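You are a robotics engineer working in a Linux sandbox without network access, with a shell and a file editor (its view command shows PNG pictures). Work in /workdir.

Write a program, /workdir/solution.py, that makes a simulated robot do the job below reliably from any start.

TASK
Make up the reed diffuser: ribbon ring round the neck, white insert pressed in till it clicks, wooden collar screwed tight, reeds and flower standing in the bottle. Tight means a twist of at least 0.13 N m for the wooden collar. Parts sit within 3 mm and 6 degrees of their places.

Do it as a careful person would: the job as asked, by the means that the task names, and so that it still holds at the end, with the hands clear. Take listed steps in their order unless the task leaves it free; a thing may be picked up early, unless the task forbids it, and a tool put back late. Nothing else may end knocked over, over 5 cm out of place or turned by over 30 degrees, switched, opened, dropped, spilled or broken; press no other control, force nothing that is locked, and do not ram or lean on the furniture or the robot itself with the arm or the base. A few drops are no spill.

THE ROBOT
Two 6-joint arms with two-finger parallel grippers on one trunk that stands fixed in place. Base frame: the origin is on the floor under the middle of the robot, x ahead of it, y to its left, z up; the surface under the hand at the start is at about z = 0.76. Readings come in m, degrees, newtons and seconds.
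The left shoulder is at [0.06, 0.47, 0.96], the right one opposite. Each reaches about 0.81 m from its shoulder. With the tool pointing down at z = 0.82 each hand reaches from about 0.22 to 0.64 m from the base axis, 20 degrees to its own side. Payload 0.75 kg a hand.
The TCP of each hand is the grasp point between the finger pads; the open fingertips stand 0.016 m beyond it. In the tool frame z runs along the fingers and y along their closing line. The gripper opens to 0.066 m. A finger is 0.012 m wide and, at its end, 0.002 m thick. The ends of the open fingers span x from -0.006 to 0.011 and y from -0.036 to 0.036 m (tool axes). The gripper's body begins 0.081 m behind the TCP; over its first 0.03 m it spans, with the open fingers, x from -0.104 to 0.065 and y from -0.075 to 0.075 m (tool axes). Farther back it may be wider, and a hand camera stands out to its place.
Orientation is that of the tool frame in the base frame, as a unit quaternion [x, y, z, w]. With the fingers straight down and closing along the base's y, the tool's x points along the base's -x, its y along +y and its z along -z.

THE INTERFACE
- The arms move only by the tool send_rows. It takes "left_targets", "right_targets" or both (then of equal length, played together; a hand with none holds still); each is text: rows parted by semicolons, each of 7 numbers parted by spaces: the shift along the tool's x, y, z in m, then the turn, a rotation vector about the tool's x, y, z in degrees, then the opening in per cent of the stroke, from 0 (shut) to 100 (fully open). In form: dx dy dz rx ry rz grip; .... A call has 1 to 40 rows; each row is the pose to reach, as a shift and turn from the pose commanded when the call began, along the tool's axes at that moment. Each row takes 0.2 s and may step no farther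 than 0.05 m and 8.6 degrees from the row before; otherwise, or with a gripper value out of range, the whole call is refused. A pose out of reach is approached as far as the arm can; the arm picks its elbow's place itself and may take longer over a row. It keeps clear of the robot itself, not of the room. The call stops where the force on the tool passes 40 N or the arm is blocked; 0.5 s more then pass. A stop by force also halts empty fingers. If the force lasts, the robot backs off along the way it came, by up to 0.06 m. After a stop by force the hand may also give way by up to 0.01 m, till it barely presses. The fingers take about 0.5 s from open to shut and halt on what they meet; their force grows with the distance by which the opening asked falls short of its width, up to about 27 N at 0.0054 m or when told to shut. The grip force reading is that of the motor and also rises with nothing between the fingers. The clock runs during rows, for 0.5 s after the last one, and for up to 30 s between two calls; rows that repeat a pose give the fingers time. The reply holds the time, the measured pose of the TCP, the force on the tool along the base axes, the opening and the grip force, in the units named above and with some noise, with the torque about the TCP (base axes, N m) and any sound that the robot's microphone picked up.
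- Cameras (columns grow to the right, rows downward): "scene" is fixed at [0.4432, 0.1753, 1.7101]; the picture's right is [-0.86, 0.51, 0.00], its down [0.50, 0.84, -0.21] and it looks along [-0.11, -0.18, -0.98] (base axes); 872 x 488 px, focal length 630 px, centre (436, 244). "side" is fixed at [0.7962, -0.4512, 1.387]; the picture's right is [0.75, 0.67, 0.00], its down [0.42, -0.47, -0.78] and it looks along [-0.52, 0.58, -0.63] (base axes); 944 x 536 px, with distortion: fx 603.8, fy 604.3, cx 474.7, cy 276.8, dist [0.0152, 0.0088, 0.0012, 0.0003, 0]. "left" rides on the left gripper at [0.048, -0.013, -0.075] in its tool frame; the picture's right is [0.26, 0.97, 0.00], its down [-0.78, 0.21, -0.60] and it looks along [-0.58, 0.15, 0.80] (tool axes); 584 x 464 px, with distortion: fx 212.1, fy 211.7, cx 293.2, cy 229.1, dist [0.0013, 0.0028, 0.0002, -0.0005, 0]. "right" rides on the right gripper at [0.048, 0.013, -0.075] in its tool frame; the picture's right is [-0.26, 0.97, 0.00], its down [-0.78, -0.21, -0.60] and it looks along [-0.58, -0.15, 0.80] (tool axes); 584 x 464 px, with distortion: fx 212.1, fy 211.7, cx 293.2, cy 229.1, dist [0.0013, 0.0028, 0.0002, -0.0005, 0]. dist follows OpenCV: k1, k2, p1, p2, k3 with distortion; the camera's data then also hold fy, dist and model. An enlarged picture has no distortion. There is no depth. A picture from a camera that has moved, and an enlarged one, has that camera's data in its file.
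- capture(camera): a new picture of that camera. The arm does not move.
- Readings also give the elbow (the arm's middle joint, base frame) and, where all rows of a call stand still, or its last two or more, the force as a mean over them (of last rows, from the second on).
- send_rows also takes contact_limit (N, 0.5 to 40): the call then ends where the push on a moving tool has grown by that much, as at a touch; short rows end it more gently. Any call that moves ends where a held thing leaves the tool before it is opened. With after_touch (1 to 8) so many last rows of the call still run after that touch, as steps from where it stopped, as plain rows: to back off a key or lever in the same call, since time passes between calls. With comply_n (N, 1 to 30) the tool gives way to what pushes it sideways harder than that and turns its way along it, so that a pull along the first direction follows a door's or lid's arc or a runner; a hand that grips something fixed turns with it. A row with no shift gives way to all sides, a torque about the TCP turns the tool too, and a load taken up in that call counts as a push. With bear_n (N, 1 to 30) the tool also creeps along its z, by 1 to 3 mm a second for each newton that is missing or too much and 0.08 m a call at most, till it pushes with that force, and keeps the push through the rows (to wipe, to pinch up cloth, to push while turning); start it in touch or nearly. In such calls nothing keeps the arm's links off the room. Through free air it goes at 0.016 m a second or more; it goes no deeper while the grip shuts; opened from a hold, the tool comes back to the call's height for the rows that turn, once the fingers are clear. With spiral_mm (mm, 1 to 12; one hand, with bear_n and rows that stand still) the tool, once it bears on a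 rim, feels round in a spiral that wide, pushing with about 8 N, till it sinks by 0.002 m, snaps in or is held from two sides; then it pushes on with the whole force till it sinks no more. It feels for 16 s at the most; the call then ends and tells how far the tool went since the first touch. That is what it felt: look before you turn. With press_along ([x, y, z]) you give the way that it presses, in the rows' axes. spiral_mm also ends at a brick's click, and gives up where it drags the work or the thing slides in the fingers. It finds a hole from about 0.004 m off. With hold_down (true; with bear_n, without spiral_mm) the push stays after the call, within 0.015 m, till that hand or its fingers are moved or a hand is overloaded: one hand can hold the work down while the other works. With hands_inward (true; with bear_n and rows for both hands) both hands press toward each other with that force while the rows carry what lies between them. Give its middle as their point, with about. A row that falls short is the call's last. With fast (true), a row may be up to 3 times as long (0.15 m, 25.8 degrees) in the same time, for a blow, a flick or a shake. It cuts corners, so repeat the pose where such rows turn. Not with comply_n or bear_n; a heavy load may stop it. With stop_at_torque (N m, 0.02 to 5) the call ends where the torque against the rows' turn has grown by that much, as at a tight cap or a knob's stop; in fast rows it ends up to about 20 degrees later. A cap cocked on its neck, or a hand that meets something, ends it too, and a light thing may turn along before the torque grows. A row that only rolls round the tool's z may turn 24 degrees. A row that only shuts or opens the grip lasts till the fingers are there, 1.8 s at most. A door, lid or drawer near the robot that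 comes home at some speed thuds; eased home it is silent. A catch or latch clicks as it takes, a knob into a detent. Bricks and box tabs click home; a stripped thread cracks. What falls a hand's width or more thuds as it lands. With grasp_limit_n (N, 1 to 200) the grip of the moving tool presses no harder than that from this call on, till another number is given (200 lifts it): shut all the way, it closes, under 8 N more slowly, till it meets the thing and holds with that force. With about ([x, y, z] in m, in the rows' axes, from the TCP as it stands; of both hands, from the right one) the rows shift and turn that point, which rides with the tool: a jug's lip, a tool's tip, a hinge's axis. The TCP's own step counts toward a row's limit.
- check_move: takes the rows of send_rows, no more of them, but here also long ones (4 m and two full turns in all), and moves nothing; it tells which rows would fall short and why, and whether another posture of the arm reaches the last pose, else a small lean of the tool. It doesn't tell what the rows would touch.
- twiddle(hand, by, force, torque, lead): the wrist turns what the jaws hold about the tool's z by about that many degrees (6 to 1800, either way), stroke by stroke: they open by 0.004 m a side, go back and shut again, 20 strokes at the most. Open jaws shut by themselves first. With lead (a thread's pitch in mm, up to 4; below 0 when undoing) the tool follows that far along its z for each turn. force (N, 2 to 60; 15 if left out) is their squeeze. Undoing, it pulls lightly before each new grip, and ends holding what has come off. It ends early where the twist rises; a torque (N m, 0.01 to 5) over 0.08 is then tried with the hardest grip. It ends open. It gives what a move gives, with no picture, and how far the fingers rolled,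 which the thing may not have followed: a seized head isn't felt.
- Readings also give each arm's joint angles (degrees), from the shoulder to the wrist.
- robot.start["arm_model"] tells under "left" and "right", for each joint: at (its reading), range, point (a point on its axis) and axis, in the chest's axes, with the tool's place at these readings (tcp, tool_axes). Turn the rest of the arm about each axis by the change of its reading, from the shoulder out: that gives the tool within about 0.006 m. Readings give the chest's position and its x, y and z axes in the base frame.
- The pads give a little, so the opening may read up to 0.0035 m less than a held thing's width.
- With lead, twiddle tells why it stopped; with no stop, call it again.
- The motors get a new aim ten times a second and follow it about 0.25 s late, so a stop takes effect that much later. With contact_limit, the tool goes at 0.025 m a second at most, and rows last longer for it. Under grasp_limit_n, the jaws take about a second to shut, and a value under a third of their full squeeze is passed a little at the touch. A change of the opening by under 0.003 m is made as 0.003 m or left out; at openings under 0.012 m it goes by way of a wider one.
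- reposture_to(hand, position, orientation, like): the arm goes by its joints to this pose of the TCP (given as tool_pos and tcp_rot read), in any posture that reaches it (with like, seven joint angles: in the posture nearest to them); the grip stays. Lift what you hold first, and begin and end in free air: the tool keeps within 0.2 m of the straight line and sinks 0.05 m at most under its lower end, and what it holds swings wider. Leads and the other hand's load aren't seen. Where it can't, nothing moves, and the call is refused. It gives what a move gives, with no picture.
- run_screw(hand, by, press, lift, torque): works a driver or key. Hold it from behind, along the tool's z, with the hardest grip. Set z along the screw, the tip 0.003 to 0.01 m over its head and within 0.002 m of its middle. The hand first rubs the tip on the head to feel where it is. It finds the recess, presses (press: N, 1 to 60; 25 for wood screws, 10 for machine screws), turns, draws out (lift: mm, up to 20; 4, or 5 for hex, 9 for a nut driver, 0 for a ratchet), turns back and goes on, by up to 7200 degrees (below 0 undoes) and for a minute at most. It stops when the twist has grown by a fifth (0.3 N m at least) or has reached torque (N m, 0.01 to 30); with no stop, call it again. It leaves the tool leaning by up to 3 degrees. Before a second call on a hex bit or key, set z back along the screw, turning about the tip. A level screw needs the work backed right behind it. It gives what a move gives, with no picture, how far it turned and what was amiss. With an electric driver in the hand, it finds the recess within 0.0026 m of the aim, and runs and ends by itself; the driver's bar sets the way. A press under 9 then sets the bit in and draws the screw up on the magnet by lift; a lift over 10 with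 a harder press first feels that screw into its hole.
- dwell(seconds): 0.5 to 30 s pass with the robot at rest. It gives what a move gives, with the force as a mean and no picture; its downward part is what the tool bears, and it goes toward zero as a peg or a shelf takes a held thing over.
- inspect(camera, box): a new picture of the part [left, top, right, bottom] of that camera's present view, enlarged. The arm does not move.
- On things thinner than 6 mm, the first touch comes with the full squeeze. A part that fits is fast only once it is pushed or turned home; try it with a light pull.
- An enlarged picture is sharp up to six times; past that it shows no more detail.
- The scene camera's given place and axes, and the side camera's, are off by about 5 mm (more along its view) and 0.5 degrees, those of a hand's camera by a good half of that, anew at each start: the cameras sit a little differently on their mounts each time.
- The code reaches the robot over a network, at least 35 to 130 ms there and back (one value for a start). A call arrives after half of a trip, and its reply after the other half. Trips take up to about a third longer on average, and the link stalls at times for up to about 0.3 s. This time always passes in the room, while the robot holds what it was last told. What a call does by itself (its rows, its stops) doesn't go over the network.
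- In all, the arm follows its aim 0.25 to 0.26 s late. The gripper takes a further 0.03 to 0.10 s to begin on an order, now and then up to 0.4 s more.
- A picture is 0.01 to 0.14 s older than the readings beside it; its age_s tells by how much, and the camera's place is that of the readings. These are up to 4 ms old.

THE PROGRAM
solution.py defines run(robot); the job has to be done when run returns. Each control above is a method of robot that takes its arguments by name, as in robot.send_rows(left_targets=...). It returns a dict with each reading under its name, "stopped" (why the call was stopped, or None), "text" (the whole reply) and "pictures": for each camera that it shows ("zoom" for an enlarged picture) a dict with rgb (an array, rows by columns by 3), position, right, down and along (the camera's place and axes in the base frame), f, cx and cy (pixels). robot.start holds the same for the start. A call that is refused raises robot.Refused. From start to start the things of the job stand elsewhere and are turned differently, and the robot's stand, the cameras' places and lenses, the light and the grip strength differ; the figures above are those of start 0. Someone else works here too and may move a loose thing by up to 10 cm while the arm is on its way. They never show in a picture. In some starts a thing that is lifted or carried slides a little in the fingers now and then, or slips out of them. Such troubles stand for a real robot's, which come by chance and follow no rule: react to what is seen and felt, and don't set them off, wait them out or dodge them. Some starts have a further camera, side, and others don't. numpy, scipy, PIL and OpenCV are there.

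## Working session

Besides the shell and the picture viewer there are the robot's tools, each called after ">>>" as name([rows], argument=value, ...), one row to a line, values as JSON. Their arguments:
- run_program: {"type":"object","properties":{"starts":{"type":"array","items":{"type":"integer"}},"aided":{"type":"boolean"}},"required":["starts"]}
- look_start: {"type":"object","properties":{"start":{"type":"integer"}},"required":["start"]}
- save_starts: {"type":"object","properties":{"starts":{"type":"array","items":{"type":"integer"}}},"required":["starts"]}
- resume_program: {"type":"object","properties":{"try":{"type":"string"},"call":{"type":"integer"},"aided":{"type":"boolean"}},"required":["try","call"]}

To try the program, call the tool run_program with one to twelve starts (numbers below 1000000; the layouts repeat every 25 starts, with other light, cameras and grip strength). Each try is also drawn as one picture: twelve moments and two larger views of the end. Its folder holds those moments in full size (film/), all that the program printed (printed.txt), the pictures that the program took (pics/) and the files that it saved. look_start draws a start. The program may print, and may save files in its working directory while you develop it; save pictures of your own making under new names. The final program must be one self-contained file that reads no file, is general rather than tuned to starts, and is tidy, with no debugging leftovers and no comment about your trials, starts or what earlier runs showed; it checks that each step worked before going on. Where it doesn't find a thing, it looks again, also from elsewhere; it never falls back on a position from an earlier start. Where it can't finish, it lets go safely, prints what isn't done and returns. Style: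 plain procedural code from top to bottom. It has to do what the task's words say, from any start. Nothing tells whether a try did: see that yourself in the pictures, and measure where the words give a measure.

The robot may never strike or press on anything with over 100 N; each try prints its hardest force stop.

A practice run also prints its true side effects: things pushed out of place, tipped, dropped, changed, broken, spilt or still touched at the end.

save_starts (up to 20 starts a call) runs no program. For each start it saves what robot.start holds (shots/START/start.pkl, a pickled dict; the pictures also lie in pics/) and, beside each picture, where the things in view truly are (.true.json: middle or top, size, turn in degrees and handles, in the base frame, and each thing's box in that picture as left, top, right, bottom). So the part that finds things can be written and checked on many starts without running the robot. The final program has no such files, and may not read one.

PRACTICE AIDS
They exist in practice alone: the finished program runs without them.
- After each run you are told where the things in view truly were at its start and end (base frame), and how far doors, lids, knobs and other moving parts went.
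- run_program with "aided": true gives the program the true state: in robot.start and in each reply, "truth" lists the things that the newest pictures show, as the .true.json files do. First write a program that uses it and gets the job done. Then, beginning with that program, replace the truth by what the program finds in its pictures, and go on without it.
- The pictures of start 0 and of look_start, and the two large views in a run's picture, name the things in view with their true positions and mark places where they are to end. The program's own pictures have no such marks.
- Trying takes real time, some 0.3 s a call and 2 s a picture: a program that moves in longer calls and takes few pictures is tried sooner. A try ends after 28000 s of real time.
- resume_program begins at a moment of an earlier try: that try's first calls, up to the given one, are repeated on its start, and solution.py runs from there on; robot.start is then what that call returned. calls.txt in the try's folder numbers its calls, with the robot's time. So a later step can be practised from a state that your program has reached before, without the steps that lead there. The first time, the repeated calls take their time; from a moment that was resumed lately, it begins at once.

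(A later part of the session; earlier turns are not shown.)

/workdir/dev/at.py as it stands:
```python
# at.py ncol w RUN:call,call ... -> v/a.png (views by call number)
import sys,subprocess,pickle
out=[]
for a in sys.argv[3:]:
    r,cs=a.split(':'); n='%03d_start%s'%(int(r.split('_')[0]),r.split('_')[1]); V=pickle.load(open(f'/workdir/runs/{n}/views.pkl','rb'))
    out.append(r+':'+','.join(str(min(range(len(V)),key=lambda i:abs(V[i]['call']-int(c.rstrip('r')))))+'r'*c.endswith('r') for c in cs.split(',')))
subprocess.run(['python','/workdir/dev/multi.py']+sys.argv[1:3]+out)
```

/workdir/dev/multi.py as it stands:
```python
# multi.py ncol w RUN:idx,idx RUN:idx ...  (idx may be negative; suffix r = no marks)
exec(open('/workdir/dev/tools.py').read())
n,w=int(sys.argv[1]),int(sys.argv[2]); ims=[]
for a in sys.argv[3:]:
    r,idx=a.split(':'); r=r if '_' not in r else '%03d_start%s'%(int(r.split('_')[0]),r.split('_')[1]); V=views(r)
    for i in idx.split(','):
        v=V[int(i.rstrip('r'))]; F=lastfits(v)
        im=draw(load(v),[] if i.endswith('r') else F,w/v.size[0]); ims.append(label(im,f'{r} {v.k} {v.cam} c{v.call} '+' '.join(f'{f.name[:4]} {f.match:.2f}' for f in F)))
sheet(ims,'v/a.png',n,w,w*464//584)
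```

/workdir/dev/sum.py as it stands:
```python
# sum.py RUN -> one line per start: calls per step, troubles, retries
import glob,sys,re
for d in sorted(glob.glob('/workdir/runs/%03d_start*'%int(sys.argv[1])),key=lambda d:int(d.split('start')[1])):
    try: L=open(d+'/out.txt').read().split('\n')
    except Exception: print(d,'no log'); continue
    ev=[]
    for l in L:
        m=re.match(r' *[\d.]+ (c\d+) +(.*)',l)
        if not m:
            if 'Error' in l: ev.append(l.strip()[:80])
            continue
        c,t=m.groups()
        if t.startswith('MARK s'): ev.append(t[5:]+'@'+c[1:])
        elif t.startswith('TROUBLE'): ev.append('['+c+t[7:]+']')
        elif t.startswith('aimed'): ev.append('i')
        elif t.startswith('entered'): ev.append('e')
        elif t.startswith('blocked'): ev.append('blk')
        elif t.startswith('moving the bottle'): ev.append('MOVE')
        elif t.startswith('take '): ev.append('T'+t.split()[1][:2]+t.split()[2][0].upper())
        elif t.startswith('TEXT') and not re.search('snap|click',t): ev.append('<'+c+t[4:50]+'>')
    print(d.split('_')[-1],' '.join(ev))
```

>>> run_program(starts=[19,43,25,26,29,32,33,38,39,41], aided=true)

```text
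start 19: the program ran to its end; ended at 1139 s after 928 calls; force stops 0; side effects: none; picture: runs/072_start19/film.png
truly, at the start (base frame, m): diffuser bottle middle [0.519, -0.043, 0.819], turned -174.0 degrees; ribbon ring middle [0.336, -0.283, 0.764], turned 133.0 degrees; reed middle [0.402, -0.115, 0.859], turned -97.0 degrees; reed middle [0.393, -0.19, 0.859], turned -97.0 degrees; reed middle [0.453, -0.122, 0.859], turned -97.0 degrees; wood flower middle [0.506, -0.267, 0.771], turned 163.0 degrees; neck insert middle [0.527, 0.034, 0.766], turned -66.0 degrees; wooden collar middle [0.42, -0.003, 0.772], turned -127.0 degrees; 25 dollar hang tag middle [0.338, 0.187, 0.76], turned 177.0 degrees; 35 dollar hang tag middle [0.395, 0.187, 0.76], turned 180.0 degrees; reed block middle [0.423, -0.156, 0.777], turned -97.0 degrees; 50 dollar hang tag middle [0.452, 0.187, 0.76], turned -177.0 degrees; fern gift bow middle [0.703, 0.091, 0.986], turned -88.0 degrees; fern gift bag front handle middle [0.721, 0.095, 1.003], turned -88.0 degrees; packed bath pouf middle [0.696, 0.117, 0.815], turned -86.0 degrees; bottle cap middle [0.744, 0.134, 0.914], turned -83.0 degrees
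truly, at the end (base frame, m): diffuser bottle middle [0.458, 0.057, 0.819], turned -127.0 degrees; ribbon ring middle [0.461, 0.057, 0.856], turned 100.0 degrees; reed middle [0.46, 0.053, 0.866], turned -13.0 degrees; reed middle [0.461, 0.059, 0.866], turned 121.0 degrees; reed middle [0.457, 0.061, 0.866], turned 180.0 degrees; wood flower middle [0.457, 0.054, 0.889], turned -168.0 degrees; neck insert middle [0.458, 0.057, 0.874], turned -64.0 degrees; wooden collar middle [0.458, 0.057, 0.875], turned 159.0 degrees
Trouble: the left hand was stopped in row 1 (left hand): the held thing left the tool; the commanded pose is now the measured one.
Trouble: the flower isn't where it was.
end 1139.2 928

start 43: the program ran to its end; ended at 1075 s after 890 calls; force stops 0; side effects: none; picture: runs/072_start43/film.png
truly, at the start (base frame, m): diffuser bottle middle [0.542, -0.044, 0.819], turned -102.0 degrees; ribbon ring middle [0.462, 0.237, 0.764], turned 162.0 degrees; reed middle [0.349, 0.054, 0.859], turned -93.0 degrees; reed middle [0.344, -0.021, 0.859], turned -93.0 degrees; reed middle [0.4, 0.051, 0.859], turned -93.0 degrees; wood flower middle [0.547, 0.148, 0.772], turned 167.0 degrees; neck insert middle [0.343, -0.093, 0.766], turned 38.0 degrees; wooden collar middle [0.458, 0.15, 0.772], turned 27.0 degrees; reed block middle [0.372, 0.015, 0.777], turned -93.0 degrees; 25 dollar hang tag middle [0.338, 0.387, 0.76], turned 177.0 degrees; 35 dollar hang tag middle [0.395, 0.387, 0.76], turned 180.0 degrees; 50 dollar hang tag middle [0.453, 0.387, 0.76], turned -177.0 degrees; fern gift bow middle [0.703, 0.291, 0.986], turned -88.0 degrees; fern gift bag front handle middle [0.721, 0.295, 1.003], turned -88.0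 degrees
truly, at the end (base frame, m): diffuser bottle middle [0.479, -0.077, 0.819], turned -102.0 degrees; ribbon ring middle [0.481, -0.075, 0.856], turned 148.0 degrees; reed middle [0.475, -0.08, 0.866], turned -12.0 degrees; reed middle [0.482, -0.074, 0.866], turned -25.0 degrees; reed middle [0.481, -0.08, 0.866], turned -49.0 degrees; wood flower middle [0.481, -0.078, 0.888], turned 85.0 degrees; neck insert middle [0.479, -0.077, 0.874], turned 116.0 degrees; wooden collar middle [0.479, -0.077, 0.875], turned -88.0 degrees; 25 dollar hang tag middle [0.338, 0.387, 0.76], turned 177.0 degrees; 35 dollar hang tag middle [0.395, 0.387, 0.76], turned 180.0 degrees; 50 dollar hang tag middle [0.453, 0.387, 0.76], turned -177.0 degrees; fern gift bow middle [0.703, 0.291, 0.986], turned -88.0 degrees
Trouble: the bottle isn't where it was.
Trouble: the hand doesn't get down to the flower.
Trouble: the hand doesn't get down to the flower.
Trouble: the hand doesn't get down to the flower.
Trouble: the hand doesn't get down to the flower.
end 1074.7 890

start 25: the program ran to its end; ended at 938 s after 749 calls; force stops 0; side effects: none; picture: runs/072_start25/film.png
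truly, at the start (base frame, m): diffuser bottle middle [0.439, 0.083, 0.819], turned -46.0 degrees; ribbon ring middle [0.516, -0.139, 0.764], turned -17.0 degrees; reed middle [0.389, -0.047, 0.859], turned -90.0 degrees; reed middle [0.389, -0.123, 0.859], turned -90.0 degrees; reed middle [0.441, -0.047, 0.859], turned -90.0 degrees; wood flower middle [0.302, -0.114, 0.765], turned 39.0 degrees; neck insert middle [0.497, 0.21, 0.766], turned -7.0 degrees; wooden collar middle [0.338, 0.009, 0.772], turned 29.0 degrees; reed block middle [0.415, -0.085, 0.777], turned -90.0 degrees; 35 dollar hang tag middle [0.395, 0.287, 0.76], turned 180.0 degrees; 25 dollar hang tag middle [0.338, 0.287, 0.76], turned 177.0 degrees; 50 dollar hang tag middle [0.452, 0.287, 0.76], turned -177.0 degrees; fern gift bow middle [0.703, 0.191, 0.986], turned -88.0 degrees; fern gift bag front handle middle [0.721, 0.195, 1.003], turned -88.0 degrees; packed bath pouf middle [0.696, 0.217, 0.815], turned -86.0 degrees; clear cap middle [0.75, 0.159, 0.934], turned -85.0 degrees
truly, at the end (base frame, m): diffuser bottle middle [0.438, 0.085, 0.819], turned -44.0 degrees; ribbon ring middle [0.44, 0.082, 0.856], turned 46.0 degrees; reed middle [0.436, 0.088, 0.866], turned -14.0 degrees; reed middle [0.44, 0.088, 0.866], turned 155.0 degrees; reed middle [0.442, 0.082, 0.867], turned -177.0 degrees; wood flower middle [0.435, 0.087, 0.888], turned 163.0 degrees; neck insert middle [0.438, 0.085, 0.874], turned -21.0 degrees; wooden collar middle [0.438, 0.085, 0.875], turned -98.0 degrees; 25 dollar hang tag middle [0.338, 0.287, 0.76], turned 177.0 degrees; 35 dollar hang tag middle [0.395, 0.287, 0.76], turned 180.0 degrees; 50 dollar hang tag middle [0.452, 0.287, 0.76],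 turned -177.0 degrees
Trouble: the hand doesn't get down to the flower.
end 938.1 749

start 26: the program ran to its end; ended at 823 s after 704 calls; force stops 0; side effects: none; picture: runs/072_start26/film.png
truly, at the start (base frame, m): diffuser bottle middle [0.372, -0.045, 0.819], turned 15.0 degrees; ribbon ring middle [0.529, -0.132, 0.764], turned 61.0 degrees; reed middle [0.447, 0.021, 0.859], turned -94.0 degrees; reed middle [0.442, -0.054, 0.859], turned -94.0 degrees; reed middle [0.499, 0.017, 0.859], turned -94.0 degrees; wood flower middle [0.514, 0.122, 0.771], turned 81.0 degrees; neck insert middle [0.408, -0.12, 0.766], turned 84.0 degrees; wooden collar middle [0.395, 0.261, 0.772], turned 155.0 degrees; reed block middle [0.471, -0.018, 0.777], turned -94.0 degrees
truly, at the end (base frame, m): diffuser bottle middle [0.37, -0.043, 0.819], turned 11.0 degrees; ribbon ring middle [0.372, -0.043, 0.856], turned 118.0 degrees; reed middle [0.374, -0.043, 0.866], turned -129.0 degrees; reed middle [0.37, -0.04, 0.866], turned -51.0 degrees; reed middle [0.369, -0.044, 0.866], turned 28.0 degrees; wood flower middle [0.366, -0.048, 0.888], turned 118.0 degrees; neck insert middle [0.37, -0.043, 0.874], turned 41.0 degrees; wooden collar middle [0.37, -0.043, 0.875], turned 128.0 degrees; 25 dollar hang tag middle [0.384, 0.309, 0.76], turned 174.0 degrees; 35 dollar hang tag middle [0.445, 0.337, 0.76], turned 180.0 degrees; 50 dollar hang tag middle [0.502, 0.337, 0.76], turned -177.0 degrees
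Trouble: the flower isn't where it was.
end 823.0 704

start 29: the program ran to its end; ended at 844 s after 765 calls; force stops 0; side effects: none; picture: runs/072_start29/film.png
truly, at the start (base frame, m): diffuser bottle middle [0.489, 0.086, 0.819], turned -109.0 degrees; ribbon ring middle [0.327, 0.234, 0.764], turned 123.0 degrees; reed middle [0.443, -0.045, 0.859], turned -70.0 degrees; reed middle [0.468, -0.116, 0.859], turned -70.0 degrees; reed middle [0.492, -0.028, 0.859], turned -70.0 degrees; wood flower middle [0.346, 0.141, 0.771], turned -101.0 degrees; neck insert middle [0.348, -0.01, 0.766], turned -133.0 degrees; wooden collar middle [0.359, -0.125, 0.772], turned 9.0 degrees; reed block middle [0.48, -0.072, 0.777], turned -70.0 degrees; 25 dollar hang tag middle [0.288, 0.337, 0.76], turned 177.0 degrees; 35 dollar hang tag middle [0.345, 0.337, 0.76], turned 180.0 degrees; fern gift bow middle [0.653, 0.241, 0.986], turned -88.0 degrees; 50 dollar hang tag middle [0.403, 0.337, 0.76], turned -177.0 degrees; fern gift bag front handle middle [0.671, 0.245, 1.003], turned -88.0 degrees
truly, at the end (base frame, m): diffuser bottle middle [0.491, 0.09, 0.819], turned -103.0 degrees; ribbon ring middle [0.49, 0.093, 0.856], turned -168.0 degrees; reed middle [0.446, -0.038, 0.859], turned -69.0 degrees; reed middle [0.492, 0.091, 0.865], turned -25.0 degrees; reed middle [0.495, -0.019, 0.859], turned -69.0 degrees; wood flower middle [0.346, 0.141, 0.771], turned -101.0 degrees; neck insert middle [0.491, 0.09, 0.874], turned -133.0 degrees; wooden collar middle [0.491, 0.09, 0.875], turned 33.0 degrees; 35 dollar hang tag middle [0.345, 0.337, 0.76], turned 180.0 degrees; 25 dollar hang tag middle [0.288, 0.337, 0.76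], turned 177.0 degrees; 50 dollar hang tag middle [0.403, 0.337, 0.76], turned -177.0 degrees; fern gift bow middle [0.653, 0.241, 0.986], turned -88.0 degrees; tape backing middle [0.574, -0.386, 0.76], its own corners [[0.61, -0.366, 0.76], [0.536, -0.37, 0.76], [0.538, -0.406, 0.76], [0.613, -0.402, 0.76]], 100% lying open; fern gift bag front handle middle [0.671, 0.245, 1.003], turned -88.0 degrees
Trouble: the reed isn't where it was.
Trouble: the reed isn't where it was.
Trouble: the reed isn't where it was.
Trouble: the reed isn't where it was.
Trouble: the reed isn't where it was.
Trouble: the reed isn't where it was.
Trouble: the reed isn't where it was.
Trouble: the reed isn't where it was.
Trouble: the reed isn't where it was.
Trouble: the reed isn't where it was.
FAILED the reeds
end 843.5 765

start 32: the program ran to its end; ended at 1044 s after 819 calls; force stops 0; side effects: none; picture: runs/072_start32/film.png
truly, at the start (base frame, m): diffuser bottle middle [0.44, -0.081, 0.819], turned -111.0 degrees; ribbon ring middle [0.294, 0.225, 0.765], turned 154.0 degrees; reed middle [0.285, -0.007, 0.859], turned -103.0 degrees; reed middle [0.268, -0.08, 0.859], turned -103.0 degrees; reed middle [0.336, -0.019, 0.859], turned -103.0 degrees; wood flower middle [0.51, -0.207, 0.771], turned -88.0 degrees; neck insert middle [0.274, 0.059, 0.766], turned 124.0 degrees; wooden collar middle [0.381, 0.054, 0.772], turned 3.0 degrees; fern gift bow middle [0.603, 0.191, 0.986], turned -88.0 degrees; reed block middle [0.302, -0.05, 0.777], turned -103.0 degrees; fern gift bag front handle middle [0.621, 0.195, 1.003], turned -88.0 degrees; 35 dollar hang tag middle [0.295, 0.287, 0.76], turned 180.0 degrees; 50 dollar hang tag middle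 [0.353, 0.287, 0.76], turned -177.0 degrees; 25 dollar hang tag middle [0.238, 0.287, 0.76], turned 177.0 degrees; tape roll middle [0.611, -0.33, 0.769], turned -90.0 degrees; fern gift bag back handle middle [0.667, 0.2, 1.009], turned -90.0 degrees
truly, at the end (base frame, m): diffuser bottle middle [0.439, -0.085, 0.819], turned -108.0 degrees; ribbon ring middle [0.438, -0.088, 0.856], turned -38.0 degrees; reed middle [0.442, -0.087, 0.866], turned -17.0 degrees; reed middle [0.441, -0.08, 0.866], turned -58.0 degrees; reed middle [0.444, -0.083, 0.866], turned -35.0 degrees; wood flower middle [0.438, -0.09, 0.89], turned 73.0 degrees; neck insert middle [0.439, -0.085, 0.874], turned 101.0 degrees; wooden collar middle [0.439, -0.085, 0.875], turned 34.0 degrees; tape backing middle [0.524, -0.436, 0.76], its own corners [[0.56, -0.416, 0.76], [0.486, -0.42, 0.76], [0.488, -0.456, 0.76], [0.563, -0.452, 0.76]], 100% lying open; 50 dollar hang tag middle [0.353, 0.287, 0.76], turned -177.0 degrees; 35 dollar hang tag middle [0.295, 0.287, 0.76], turned 180.0 degrees; 25 dollar hang tag middle [0.238, 0.287, 0.76], turned 177.0 degrees; fern gift bow middle [0.603, 0.191, 0.986], turned -88.0 degrees; fern gift bag front handle middle [0.621, 0.195, 1.003], turned -88.0 degrees
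Trouble: the bottle isn't where it was.
Trouble: the bottle isn't where it was.
end 1043.9 819

start 33: the program ran to its end; ended at 522 s after 326 calls; force stops 0; side effects: rd ring on the floor; rd bottle broken; picture: runs/072_start33/film.png
truly, at the start (base frame, m): diffuser bottle middle [0.285, 0.021, 0.819], turned -60.0 degrees; ribbon ring middle [0.331, 0.162, 0.764], turned 166.0 degrees; reed middle [0.297, -0.051, 0.859], turned -90.0 degrees; reed middle [0.298, -0.127, 0.859], turned -90.0 degrees; reed middle [0.349, -0.051, 0.859], turned -90.0 degrees; wood flower middle [0.298, -0.178, 0.772], turned -135.0 degrees; neck insert middle [0.429, -0.13, 0.766], turned 127.0 degrees; wooden collar middle [0.425, 0.057, 0.772], turned -139.0 degrees; reed block middle [0.323, -0.089, 0.777], turned -90.0 degrees; fern gift bow middle [0.603, 0.191, 0.986], turned -88.0 degrees; 35 dollar hang tag middle [0.295, 0.287, 0.76], turned 180.0 degrees; 25 dollar hang tag middle [0.238, 0.287, 0.76], turned 177.0 degrees; tape roll middle [0.611, -0.33, 0.769], turned -90.0 degrees; 50 dollar hang tag middle [0.353, 0.287, 0.76], turned -177.0 degrees; fern gift bag front handle middle [0.621, 0.195, 1.003], turned -88.0 degrees; 25 dollar price card middle [0.65, -0.273, 0.761], its own corners [[0.643, -0.223, 0.76], [0.61, -0.305, 0.76], [0.657, -0.324, 0.76], [0.69, -0.242, 0.76]], 100% lying open
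truly, at the end (base frame, m): diffuser bottle middle [8.372, 0.296, -60.018], turned 55.0 degrees; ribbon ring middle [-0.531, 0.357, 0.025], turned 18.0 degrees; reed middle [0.297, -0.051, 0.859], turned -90.0 degrees; reed middle [0.298, -0.127, 0.859], turned -90.0 degrees; reed middle [0.349, -0.051, 0.859], turned -90.0 degrees; wood flower middle [0.298, -0.178, 0.772], turned -135.0 degrees; neck insert middle [0.429, -0.13, 0.766], turned 127.0 degrees; wooden collar middle [0.425, 0.057, 0.772], turned -139.0 degrees; 50 dollar hang tag middle [0.353, 0.287, 0.76], turned -177.0 degrees; 35 dollar hang tag middle [0.295, 0.287, 0.76], turned 180.0 degrees; packed bath pouf middle [0.596, 0.217, 0.815], turned -86.0 degrees; 25 dollar hang tag middle [0.238, 0.287, 0.76], turned 177.0 degrees; shower gel bottle middle [0.644, 0.233, 0.837], turned -83.0 degrees; fern gift bag middle [0.636, 0.201, 0.861]; fern gift bow middle [0.603, 0.191, 0.986], turned -88.0 degrees; fern gift bag front handle middle [0.621, 0.195, 1.003], turned -88.0 degrees
Trouble: the ring doesn't sit right on the bottle.
Trouble: the ring isn't to be seen.
Trouble: the ring has slipped in the fingers.
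Trouble: the ring has slipped in the fingers.
Trouble: the bottle isn't to be seen.
Trouble: the bottle isn't to be seen.
Trouble: the bottle isn't to be seen.
Trouble: the bottle isn't to be seen.
Trouble: the bottle isn't to be seen.
Trouble: the bottle isn't to be seen.
FAILED the ring
Trouble: the left hand was stopped in row 10 (left hand): the held thing left the tool; the commanded pose is now the measured one.
end 521.8 326

start 38: the program ran to its end; ended at 1018 s after 788 calls; force stops 0; side effects: none; picture: runs/072_start38/film.png
truly, at the start (base frame, m): diffuser bottle middle [0.358, 0.054, 0.819], turned -58.0 degrees; ribbon ring middle [0.392, -0.039, 0.764], turned -72.0 degrees; reed middle [0.301, -0.107, 0.859], turned -92.0 degrees; reed middle [0.299, -0.182, 0.859], turned -92.0 degrees; reed middle [0.353, -0.109, 0.859], turned -92.0 degrees; wood flower middle [0.226, -0.175, 0.771], turned 12.0 degrees; neck insert middle [0.41, -0.107, 0.766], turned -151.0 degrees; wooden collar middle [0.256, 0.082, 0.772], turned -116.0 degrees; fern gift bow middle [0.603, 0.141, 0.986], turned -88.0 degrees; 50 dollar hang tag middle [0.352, 0.237, 0.76], turned -177.0 degrees; 35 dollar hang tag middle [0.295, 0.237, 0.76], turned 180.0 degrees; reed block middle [0.326, -0.146, 0.777], turned -92.0 degrees; fern gift bag front handle middle [0.621, 0.145, 1.003], turned -88.0 degrees; 25 dollar hang tag middle [0.238, 0.237, 0.76], turned 177.0 degrees; clear cap middle [0.65, 0.109, 0.934], turned -85.0 degrees; fern gift bag back handle middle [0.667, 0.15, 1.009], turned -90.0 degrees
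truly, at the end (base frame, m): diffuser bottle middle [0.355, 0.052, 0.819], turned -57.0 degrees; ribbon ring middle [0.357, 0.051, 0.856], turned 64.0 degrees; reed middle [0.353, 0.049, 0.866], turned -93.0 degrees; reed middle [0.358, 0.048, 0.867], turned -120.0 degrees; reed middle [0.351, 0.052, 0.866], turned -110.0 degrees; wood flower middle [0.356, 0.057, 0.89], turned -133.0 degrees; neck insert middle [0.355, 0.052, 0.874], turned 133.0 degrees; wooden collar middle [0.355, 0.052, 0.875], turned -16.0 degrees; tape backing middle [0.524, -0.486, 0.76], its own corners [[0.56, -0.466, 0.76], [0.486, -0.47, 0.76], [0.488, -0.506, 0.76], [0.563, -0.502, 0.76]], 100% lying open; 50 dollar hang tag middle [0.352, 0.237, 0.76], turned -177.0 degrees; 35 dollar hang tag middle [0.295, 0.237, 0.76], turned 180.0 degrees; 25 dollar hang tag middle [0.238, 0.237, 0.76], turned 177.0 degrees
Trouble: the hand can't hold the ring over the bottle.
end 1017.5 788

start 39: the program ran to its end; ended at 954 s after 781 calls; force stops 0; side effects: none; picture: runs/072_start39/film.png
truly, at the start (base frame, m): diffuser bottle middle [0.464, 0.028, 0.819], turned -180.0 degrees; ribbon ring middle [0.473, 0.098, 0.764], turned -121.0 degrees; reed middle [0.36, -0.126, 0.859], turned -93.0 degrees; reed middle [0.356, -0.201, 0.859], turned -93.0 degrees; reed middle [0.412, -0.129, 0.859], turned -93.0 degrees; wood flower middle [0.332, -0.033, 0.771], turned -42.0 degrees; neck insert middle [0.402, 0.109, 0.766], turned 106.0 degrees; wooden collar middle [0.488, -0.085, 0.772], turned 90.0 degrees; reed block middle [0.384, -0.165, 0.777], turned -93.0 degrees; 35 dollar hang tag middle [0.345, 0.237, 0.76], turned 180.0 degrees; 25 dollar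 hang tag middle [0.288, 0.237, 0.76], turned 177.0 degrees; 50 dollar hang tag middle [0.403, 0.237, 0.76], turned -177.0 degrees; fern gift bow middle [0.653, 0.141, 0.986], turned -88.0 degrees; fern gift bag front handle middle [0.671, 0.145, 1.003], turned -88.0 degrees; packed bath pouf middle [0.646, 0.167, 0.815], turned -86.0 degrees; fern gift bag back handle middle [0.717, 0.15, 1.009], turned -90.0 degrees
truly, at the end (base frame, m): diffuser bottle middle [0.413, -0.022, 0.819], turned -177.0 degrees; ribbon ring middle [0.411, -0.02, 0.856], turned -128.0 degrees; reed middle [0.413, -0.023, 0.866], turned -95.0 degrees; reed middle [0.41, -0.019, 0.867], turned -146.0 degrees; reed middle [0.416, -0.019, 0.867], turned -152.0 degrees; wood flower middle [0.418, -0.026, 0.89], turned -143.0 degrees; neck insert middle [0.413, -0.022, 0.874], turned 112.0 degrees; wooden collar middle [0.413, -0.022, 0.875], turned -26.0 degrees; tape backing middle [0.574, -0.486, 0.76], its own corners [[0.61, -0.466, 0.76], [0.536, -0.47, 0.76], [0.538, -0.506, 0.76], [0.613, -0.502, 0.76]], 100% lying open; 35 dollar hang tag middle [0.345, 0.237, 0.76], turned 180.0 degrees; 25 dollar hang tag middle [0.288, 0.237, 0.76], turned 177.0 degrees; 50 dollar hang tag middle [0.403, 0.237, 0.76], turned -177.0 degrees
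Trouble: the bottle isn't where it was.
end 954.4 781

start 41: the program ran to its end; ended at 1232 s after 962 calls; force stops 0; side effects: none; picture: runs/072_start41/film.png
truly, at the start (base frame, m): diffuser bottle middle [0.321, 0.096, 0.819], turned -15.0 degrees; ribbon ring middle [0.317, 0.227, 0.764], turned 169.0 degrees; reed middle [0.369, 0.013, 0.859], turned -101.0 degrees; reed middle [0.355, -0.06, 0.859], turned -101.0 degrees; reed middle [0.42, 0.003, 0.859], turned -101.0 degrees; wood flower middle [0.446, 0.123, 0.771], turned -153.0 degrees; neck insert middle [0.474, -0.073, 0.766], turned 73.0 degrees; wooden collar middle [0.499, 0.125, 0.772], turned -143.0 degrees; reed block middle [0.387, -0.028, 0.777], turned -101.0 degrees; 25 dollar hang tag middle [0.338, 0.387, 0.76], turned 177.0 degrees; 35 dollar hang tag middle [0.395, 0.387, 0.76], turned 180.0 degrees; 50 dollar hang tag middle [0.452, 0.387, 0.76], turned -177.0 degrees; fern gift bow middle [0.703, 0.291, 0.986], turned -88.0 degrees; fern gift bag front handle middle [0.721, 0.295, 1.003], turned -88.0 degrees; clear cap middle [0.75, 0.259, 0.934], turned -85.0 degrees
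truly, at the end (base frame, m): diffuser bottle middle [0.329, 0.108, 0.819], turned -8.0 degrees; ribbon ring middle [0.331, 0.109, 0.856], turned 83.0 degrees; reed middle [0.329, 0.105, 0.866], turned 125.0 degrees; reed middle [0.333, 0.108, 0.867], turned 33.0 degrees; reed middle [0.329, 0.112, 0.866], turned -175.0 degrees; wood flower middle [0.324, 0.104, 0.888], turned 8.0 degrees; neck insert middle [0.329, 0.108, 0.874], turned -11.0 degrees; wooden collar middle [0.329, 0.108, 0.875], turned -163.0 degrees; 25 dollar hang tag middle [0.338, 0.387, 0.76], turned 177.0 degrees; 35 dollar hang tag middle [0.395, 0.387, 0.76], turned 180.0 degrees; 50 dollar hang tag middle [0.452, 0.387, 0.76], turned -177.0 degrees; fern gift bow middle [0.703, 0.291, 0.986], turned -88.0 degrees
Trouble: no hand can bring the insert to the bottle.
Trouble: the bottle isn't where it was.
Trouble: the reed has slipped in the fingers.
Trouble: the reed has slipped in the fingers.
end 1232.1 962
```

```bash
cd /workdir; python dev/sum.py 072
```

```text
start19 s1@50 MOVE TboL <c66 left stopped in row 1 (left hand): the held t> [c66 the left hand was stopped in row 1 (left hand): the held thing left the tool; the commanded pose is now the measured one] MOVE TboL s2@119 TriR TriL e s3@198 TinL TinL i i i s4@368 s5@391 s6@391 TcoL e s7@434 s8@591 T1R T2R T3R s9@833 TflR [c836 the flower isn't where it was] TflR s10@924
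start25 s1@50 s2@50 TriR TriL e s3@117 TinL i s4@175 s5@196 s6@196 TcoL e s7@241 s8@398 T1R T2R T3R s9@652 TflR [c662 the hand doesn't get down to the flower] TflR s10@745
start26 s1@50 s2@50 TriR e s3@96 TinR i s4@158 s5@181 s6@181 TcoL e s7@225 s8@377 T3L T1R T2R s9@612 TflL [c615 the flower isn't where it was] TflL s10@700
start29 s1@51 s2@51 TriL e s3@95 TinL i i i i i s4@298 s5@322 s6@322 TcoR TcoL e s7@400 s8@556 T1R [c559 the reed isn't where it was] T1R [c572 the reed isn't where it was] T1R [c585 the reed isn't where it was] T3R [c598 the reed isn't where it was] T1R [c611 the reed isn't where it was] T1R [c624 the reed isn't where it was] T1R [c637 the reed isn't where it was] T3R [c650 the reed isn't where it was] T3R [c663 the reed isn't where it was] T1R T3R [c760 the reed isn't where it was]
start32 s1@50 s2@50 TriL TriR e s3@117 TinR i s4@184 [c188 the bottle isn't where it was] s5@223 s6@223 TcoL TcoR e [c295 the bottle isn't where it was] s7@327 s8@482 T2L blk T3L T1L s9@738 TflR s10@815
start33 s1@50 s2@50 TriL e [c104 the ring doesn't sit right on the bottle] [c136 the ring isn't to be seen] [c179 the ring has slipped in the fingers] [c200 the ring has slipped in the fingers] [c217 the bottle isn't to be seen] [c236 the bottle isn't to be seen] [c256 the bottle isn't to be seen] [c279 the bottle isn't to be seen] [c299 the bottle isn't to be seen] [c322 the bottle isn't to be seen] <c326 left heard: crash, thud | stopped in row 10 (>
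start38 s1@50 s2@50 TriR e [c106 the hand can't hold the ring over the bottle] TriL e s3@165 TinR i s4@237 s5@263 s6@263 TcoL e s7@312 s8@463 T1R T2R T3L s9@707 TflR s10@784
start39 s1@50 MOVE TboL s2@80 TriL e s3@130 TinL i i s4@223 [c228 the bottle isn't where it was] s5@265 s6@265 TcoR e s7@309 s8@465 T1R T2R T3R s9@707 TflR s10@777
start41 s1@50 MOVE TboL s2@83 TriL e e s3@160 [c162 no hand can bring the insert to the bottle] TinR TinL i s4@275 s5@299 s6@300 TcoL e s7@353 s8@491 T3L [c515 the bottle isn't where it was] [c530 the reed has slipped in the fingers] T2R T1L [c663 the reed has slipped in the fingers] TreL s9@812 TflL blk blk s10@958
start43 s1@50 MOVE TboR s2@83 TriL TriR e s3@162 TinR [c180 the bottle isn't where it was] i s4@246 s5@268 s6@268 TcoL TcoR e s7@337 s8@484 T2L blk T3L T1L s9@736 TflL [c745 the hand doesn't get down to the flower] TflL [c763 the hand doesn't get down to the flower] TflL [c781 the hand doesn't get down to the flower] TflL [c799 the hand doesn't get down to the flower] TflL s10@886
```

```bash
cd /workdir; grep -E " c(8[0-9]|9[0-9]|1[0-9][0-9]|20[0-9]|21[0-9]) " runs/072_start33/out.txt | cut -c8-150 | grep -v -E "creep|TRUE (insert|collar|flower|reeds)|survey (ins|col|blo|flo)|travel|line_up|CMP|MARK|feel" | head -70; python dev/at.py 4 390 72_33:96,99,104,105,120,136,160,179
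```

```text
c86    bottle 0.84
c97    swung ring 0.77 [ 0.3 -0.8  3. ] [-9.4  0.3]
c97    entered -1.5 [-1.3  0.  -7. ] -2.7
c103    seen bottle [ 5.1 -4.5] 0.51
c104    on neck ring 0.23 [-0.8  2.3 -1.3] [0.  0.1]
c104    TRUE ring [0.2822 0.0222 0.8705] yaw -157.0 tilt 36
c104 TROUBLE the ring doesn't sit right on the bottle
c105    TRUE ring [0.2822 0.0222 0.8705] yaw -157.0 tilt 36
c105    TRUE bottle [0.285 0.022 0.76 ] yaw -59.0 tilt 0
c110    survey bottle [0.2888 0.0239 0.76  ] 
c110    survey ring None None
c116    survey ring None None
c118    survey ring None None
c120    survey ring None None
c123    survey ring None None
c125    survey ring None None
c127    survey ring None None
c131    seen bottle [ 4.1 -3.6] 0.59
c132    on neck ring 0.23 [-0.5  0.4 -0.7] [0.  0.1]
c132    TRUE ring [0.2822 0.0222 0.8705] yaw -157.0 tilt 36
c133    cocked 0.85 [-3.1  2.2 -7.6] [-33.2   6.9]
c136    cocked 0.31 [ 2.6  0.9 -9.6] [-2.2 -2.3]
c136 TROUBLE the ring isn't to be seen
c137    TRUE ring [0.2822 0.0222 0.8705] yaw -157.0 tilt 36
c137    TRUE bottle [0.285 0.022 0.76 ] yaw -59.0 tilt 0
c143    survey bottle [0.2888 0.0239 0.76  ] 
c143    survey ring None None
c149    survey ring None None
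c151    survey ring None None
c153    survey ring None None
c156    survey ring None None
c158    survey ring None None
c160    survey ring None None
c164    seen bottle [0.3 0. ] 0.55
c165    on neck ring 0.15 [-1.8  1.2  0.6] [-0.  -0.1]
c165    TRUE ring [0.2822 0.0222 0.8705] yaw -157.0 tilt 36
c166    cocked 0.86 [ 0.9 -1.6 -7.3] [-32.9   6.9]
c169    cocked 0.72 [ 0.5 -1.3 -6.9] [-28.6   8. ]
c171    cocked 0.79 [ 1.4 -1.  -7.2] [-34.1   6.6]
c175    at grasp [-0.0457 -0.3548  0.325 ] 0.0
c176    opening 0.0354
c179    swung ring 0.29 [-2.4  1.4  5.2] [-35.9  13.8]
c179 TROUBLE the ring has slipped in the fingers
c180    TRUE ring [0.2815 0.017  0.9215] yaw -170.0 tilt 55
c180    TRUE bottle [0.287 0.006 0.809] yaw -61.0 tilt 6
c184    survey bottle None None
c193    survey bottle None None
c198    survey bottle [0.6898 0.0403 0.76  ] 
c200    swung ring 0.23 [-1.1 -0.2  4.2] [-36.1  -0. ]
c200 TROUBLE the ring has slipped in the fingers
c201    TRUE ring [0.3272 0.4953 1.1015] yaw -156.0 tilt 48
c201    TRUE bottle [0.331 0.488 0.988] yaw -47.0 tilt 4
c203    survey bottle None None
c212    survey bottle None None
c214    survey bottle None None
c216    survey bottle None None
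c217 TROUBLE the bottle isn't to be seen
c218    TRUE ring [0.3262 0.4952 1.1025] yaw -157.0 tilt 47
c218    TRUE bottle [0.33  0.488 0.988] yaw -47.0 tilt 4
```

View /workdir/v/a.png

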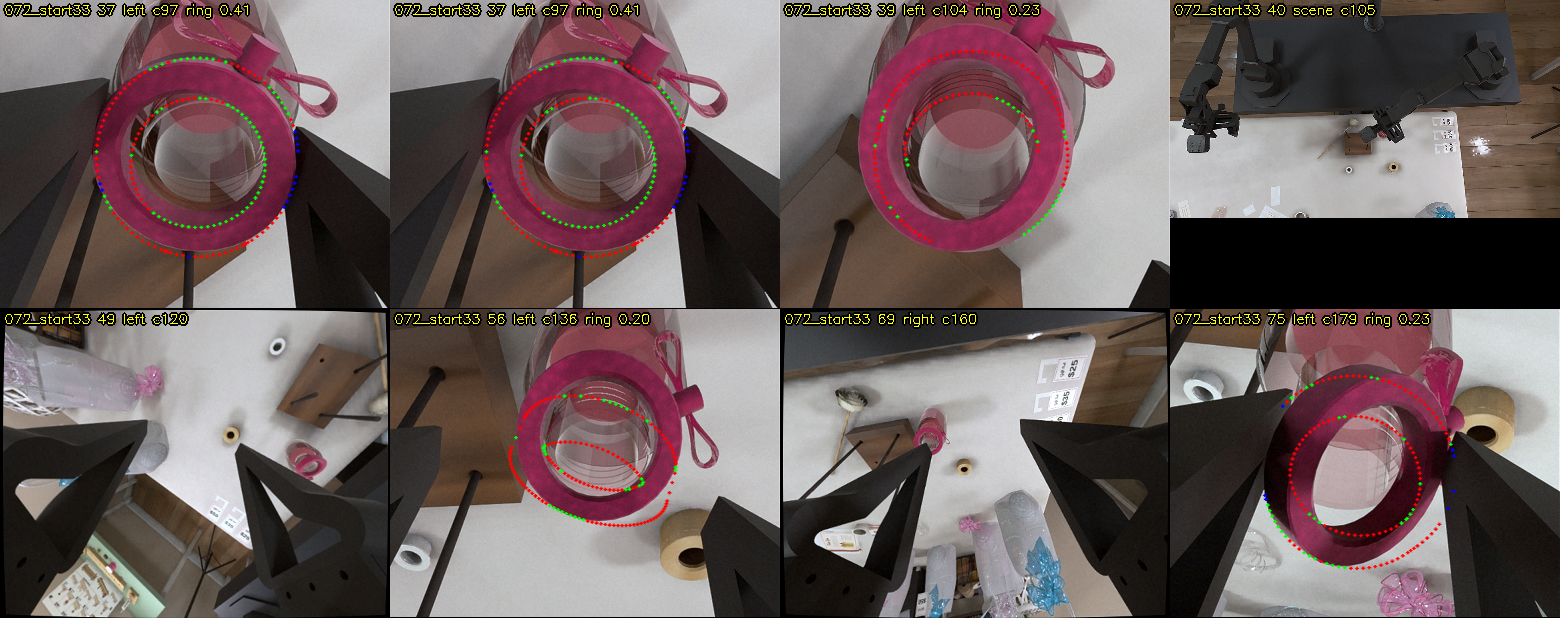

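```bash
cd /workdir && ls && wc -l src/* && ls runs/072_start33 runs/072_start29
```

```text
build.sh
camerr.py
dev
mont.py
old
pics
runs
shots
solution.py
src
start0
summ.py
v
    82 src/p1_base.py
   320 src/p2_vision.py
    95 src/p2b_sticks.py
   348 src/p3_arm.py
   144 src/p4_plan.py
   315 src/p5_map.py
   395 src/p6_parts.py
   130 src/p7_insert.py
   177 src/p8_collar.py
   358 src/p9a_sticks.py
   165 src/p9b_job.py
  2529 total
runs/072_start29:
calls.txt
cell_s1_51.pkl
cell_s2_51.pkl
cell_s3_95.pkl
cell_s4_298.pkl
cell_s5_322.pkl
cell_s6_322.pkl
cell_s7_400.pkl
cell_s8_556.pkl
cell_t10_761.pkl
cell_t1_560.pkl
cell_t2_573.pkl
cell_t3_586.pkl
cell_t4_599.pkl
cell_t5_612.pkl
cell_t6_625.pkl
cell_t7_638.pkl
cell_t8_651.pkl
cell_t9_664.pkl
film
film.png
out.txt
pics
printed.txt
solution.py
views.pkl

runs/072_start33:
calls.txt
cell_s1_50.pkl
cell_s2_50.pkl
cell_t10_323.pkl
cell_t1_105.pkl
cell_t2_137.pkl
cell_t3_180.pkl
cell_t4_201.pkl
cell_t5_218.pkl
cell_t6_237.pkl
cell_t7_257.pkl
cell_t8_280.pkl
cell_t9_300.pkl
film
film.png
out.txt
pics
printed.txt
solution.py
views.pkl
```

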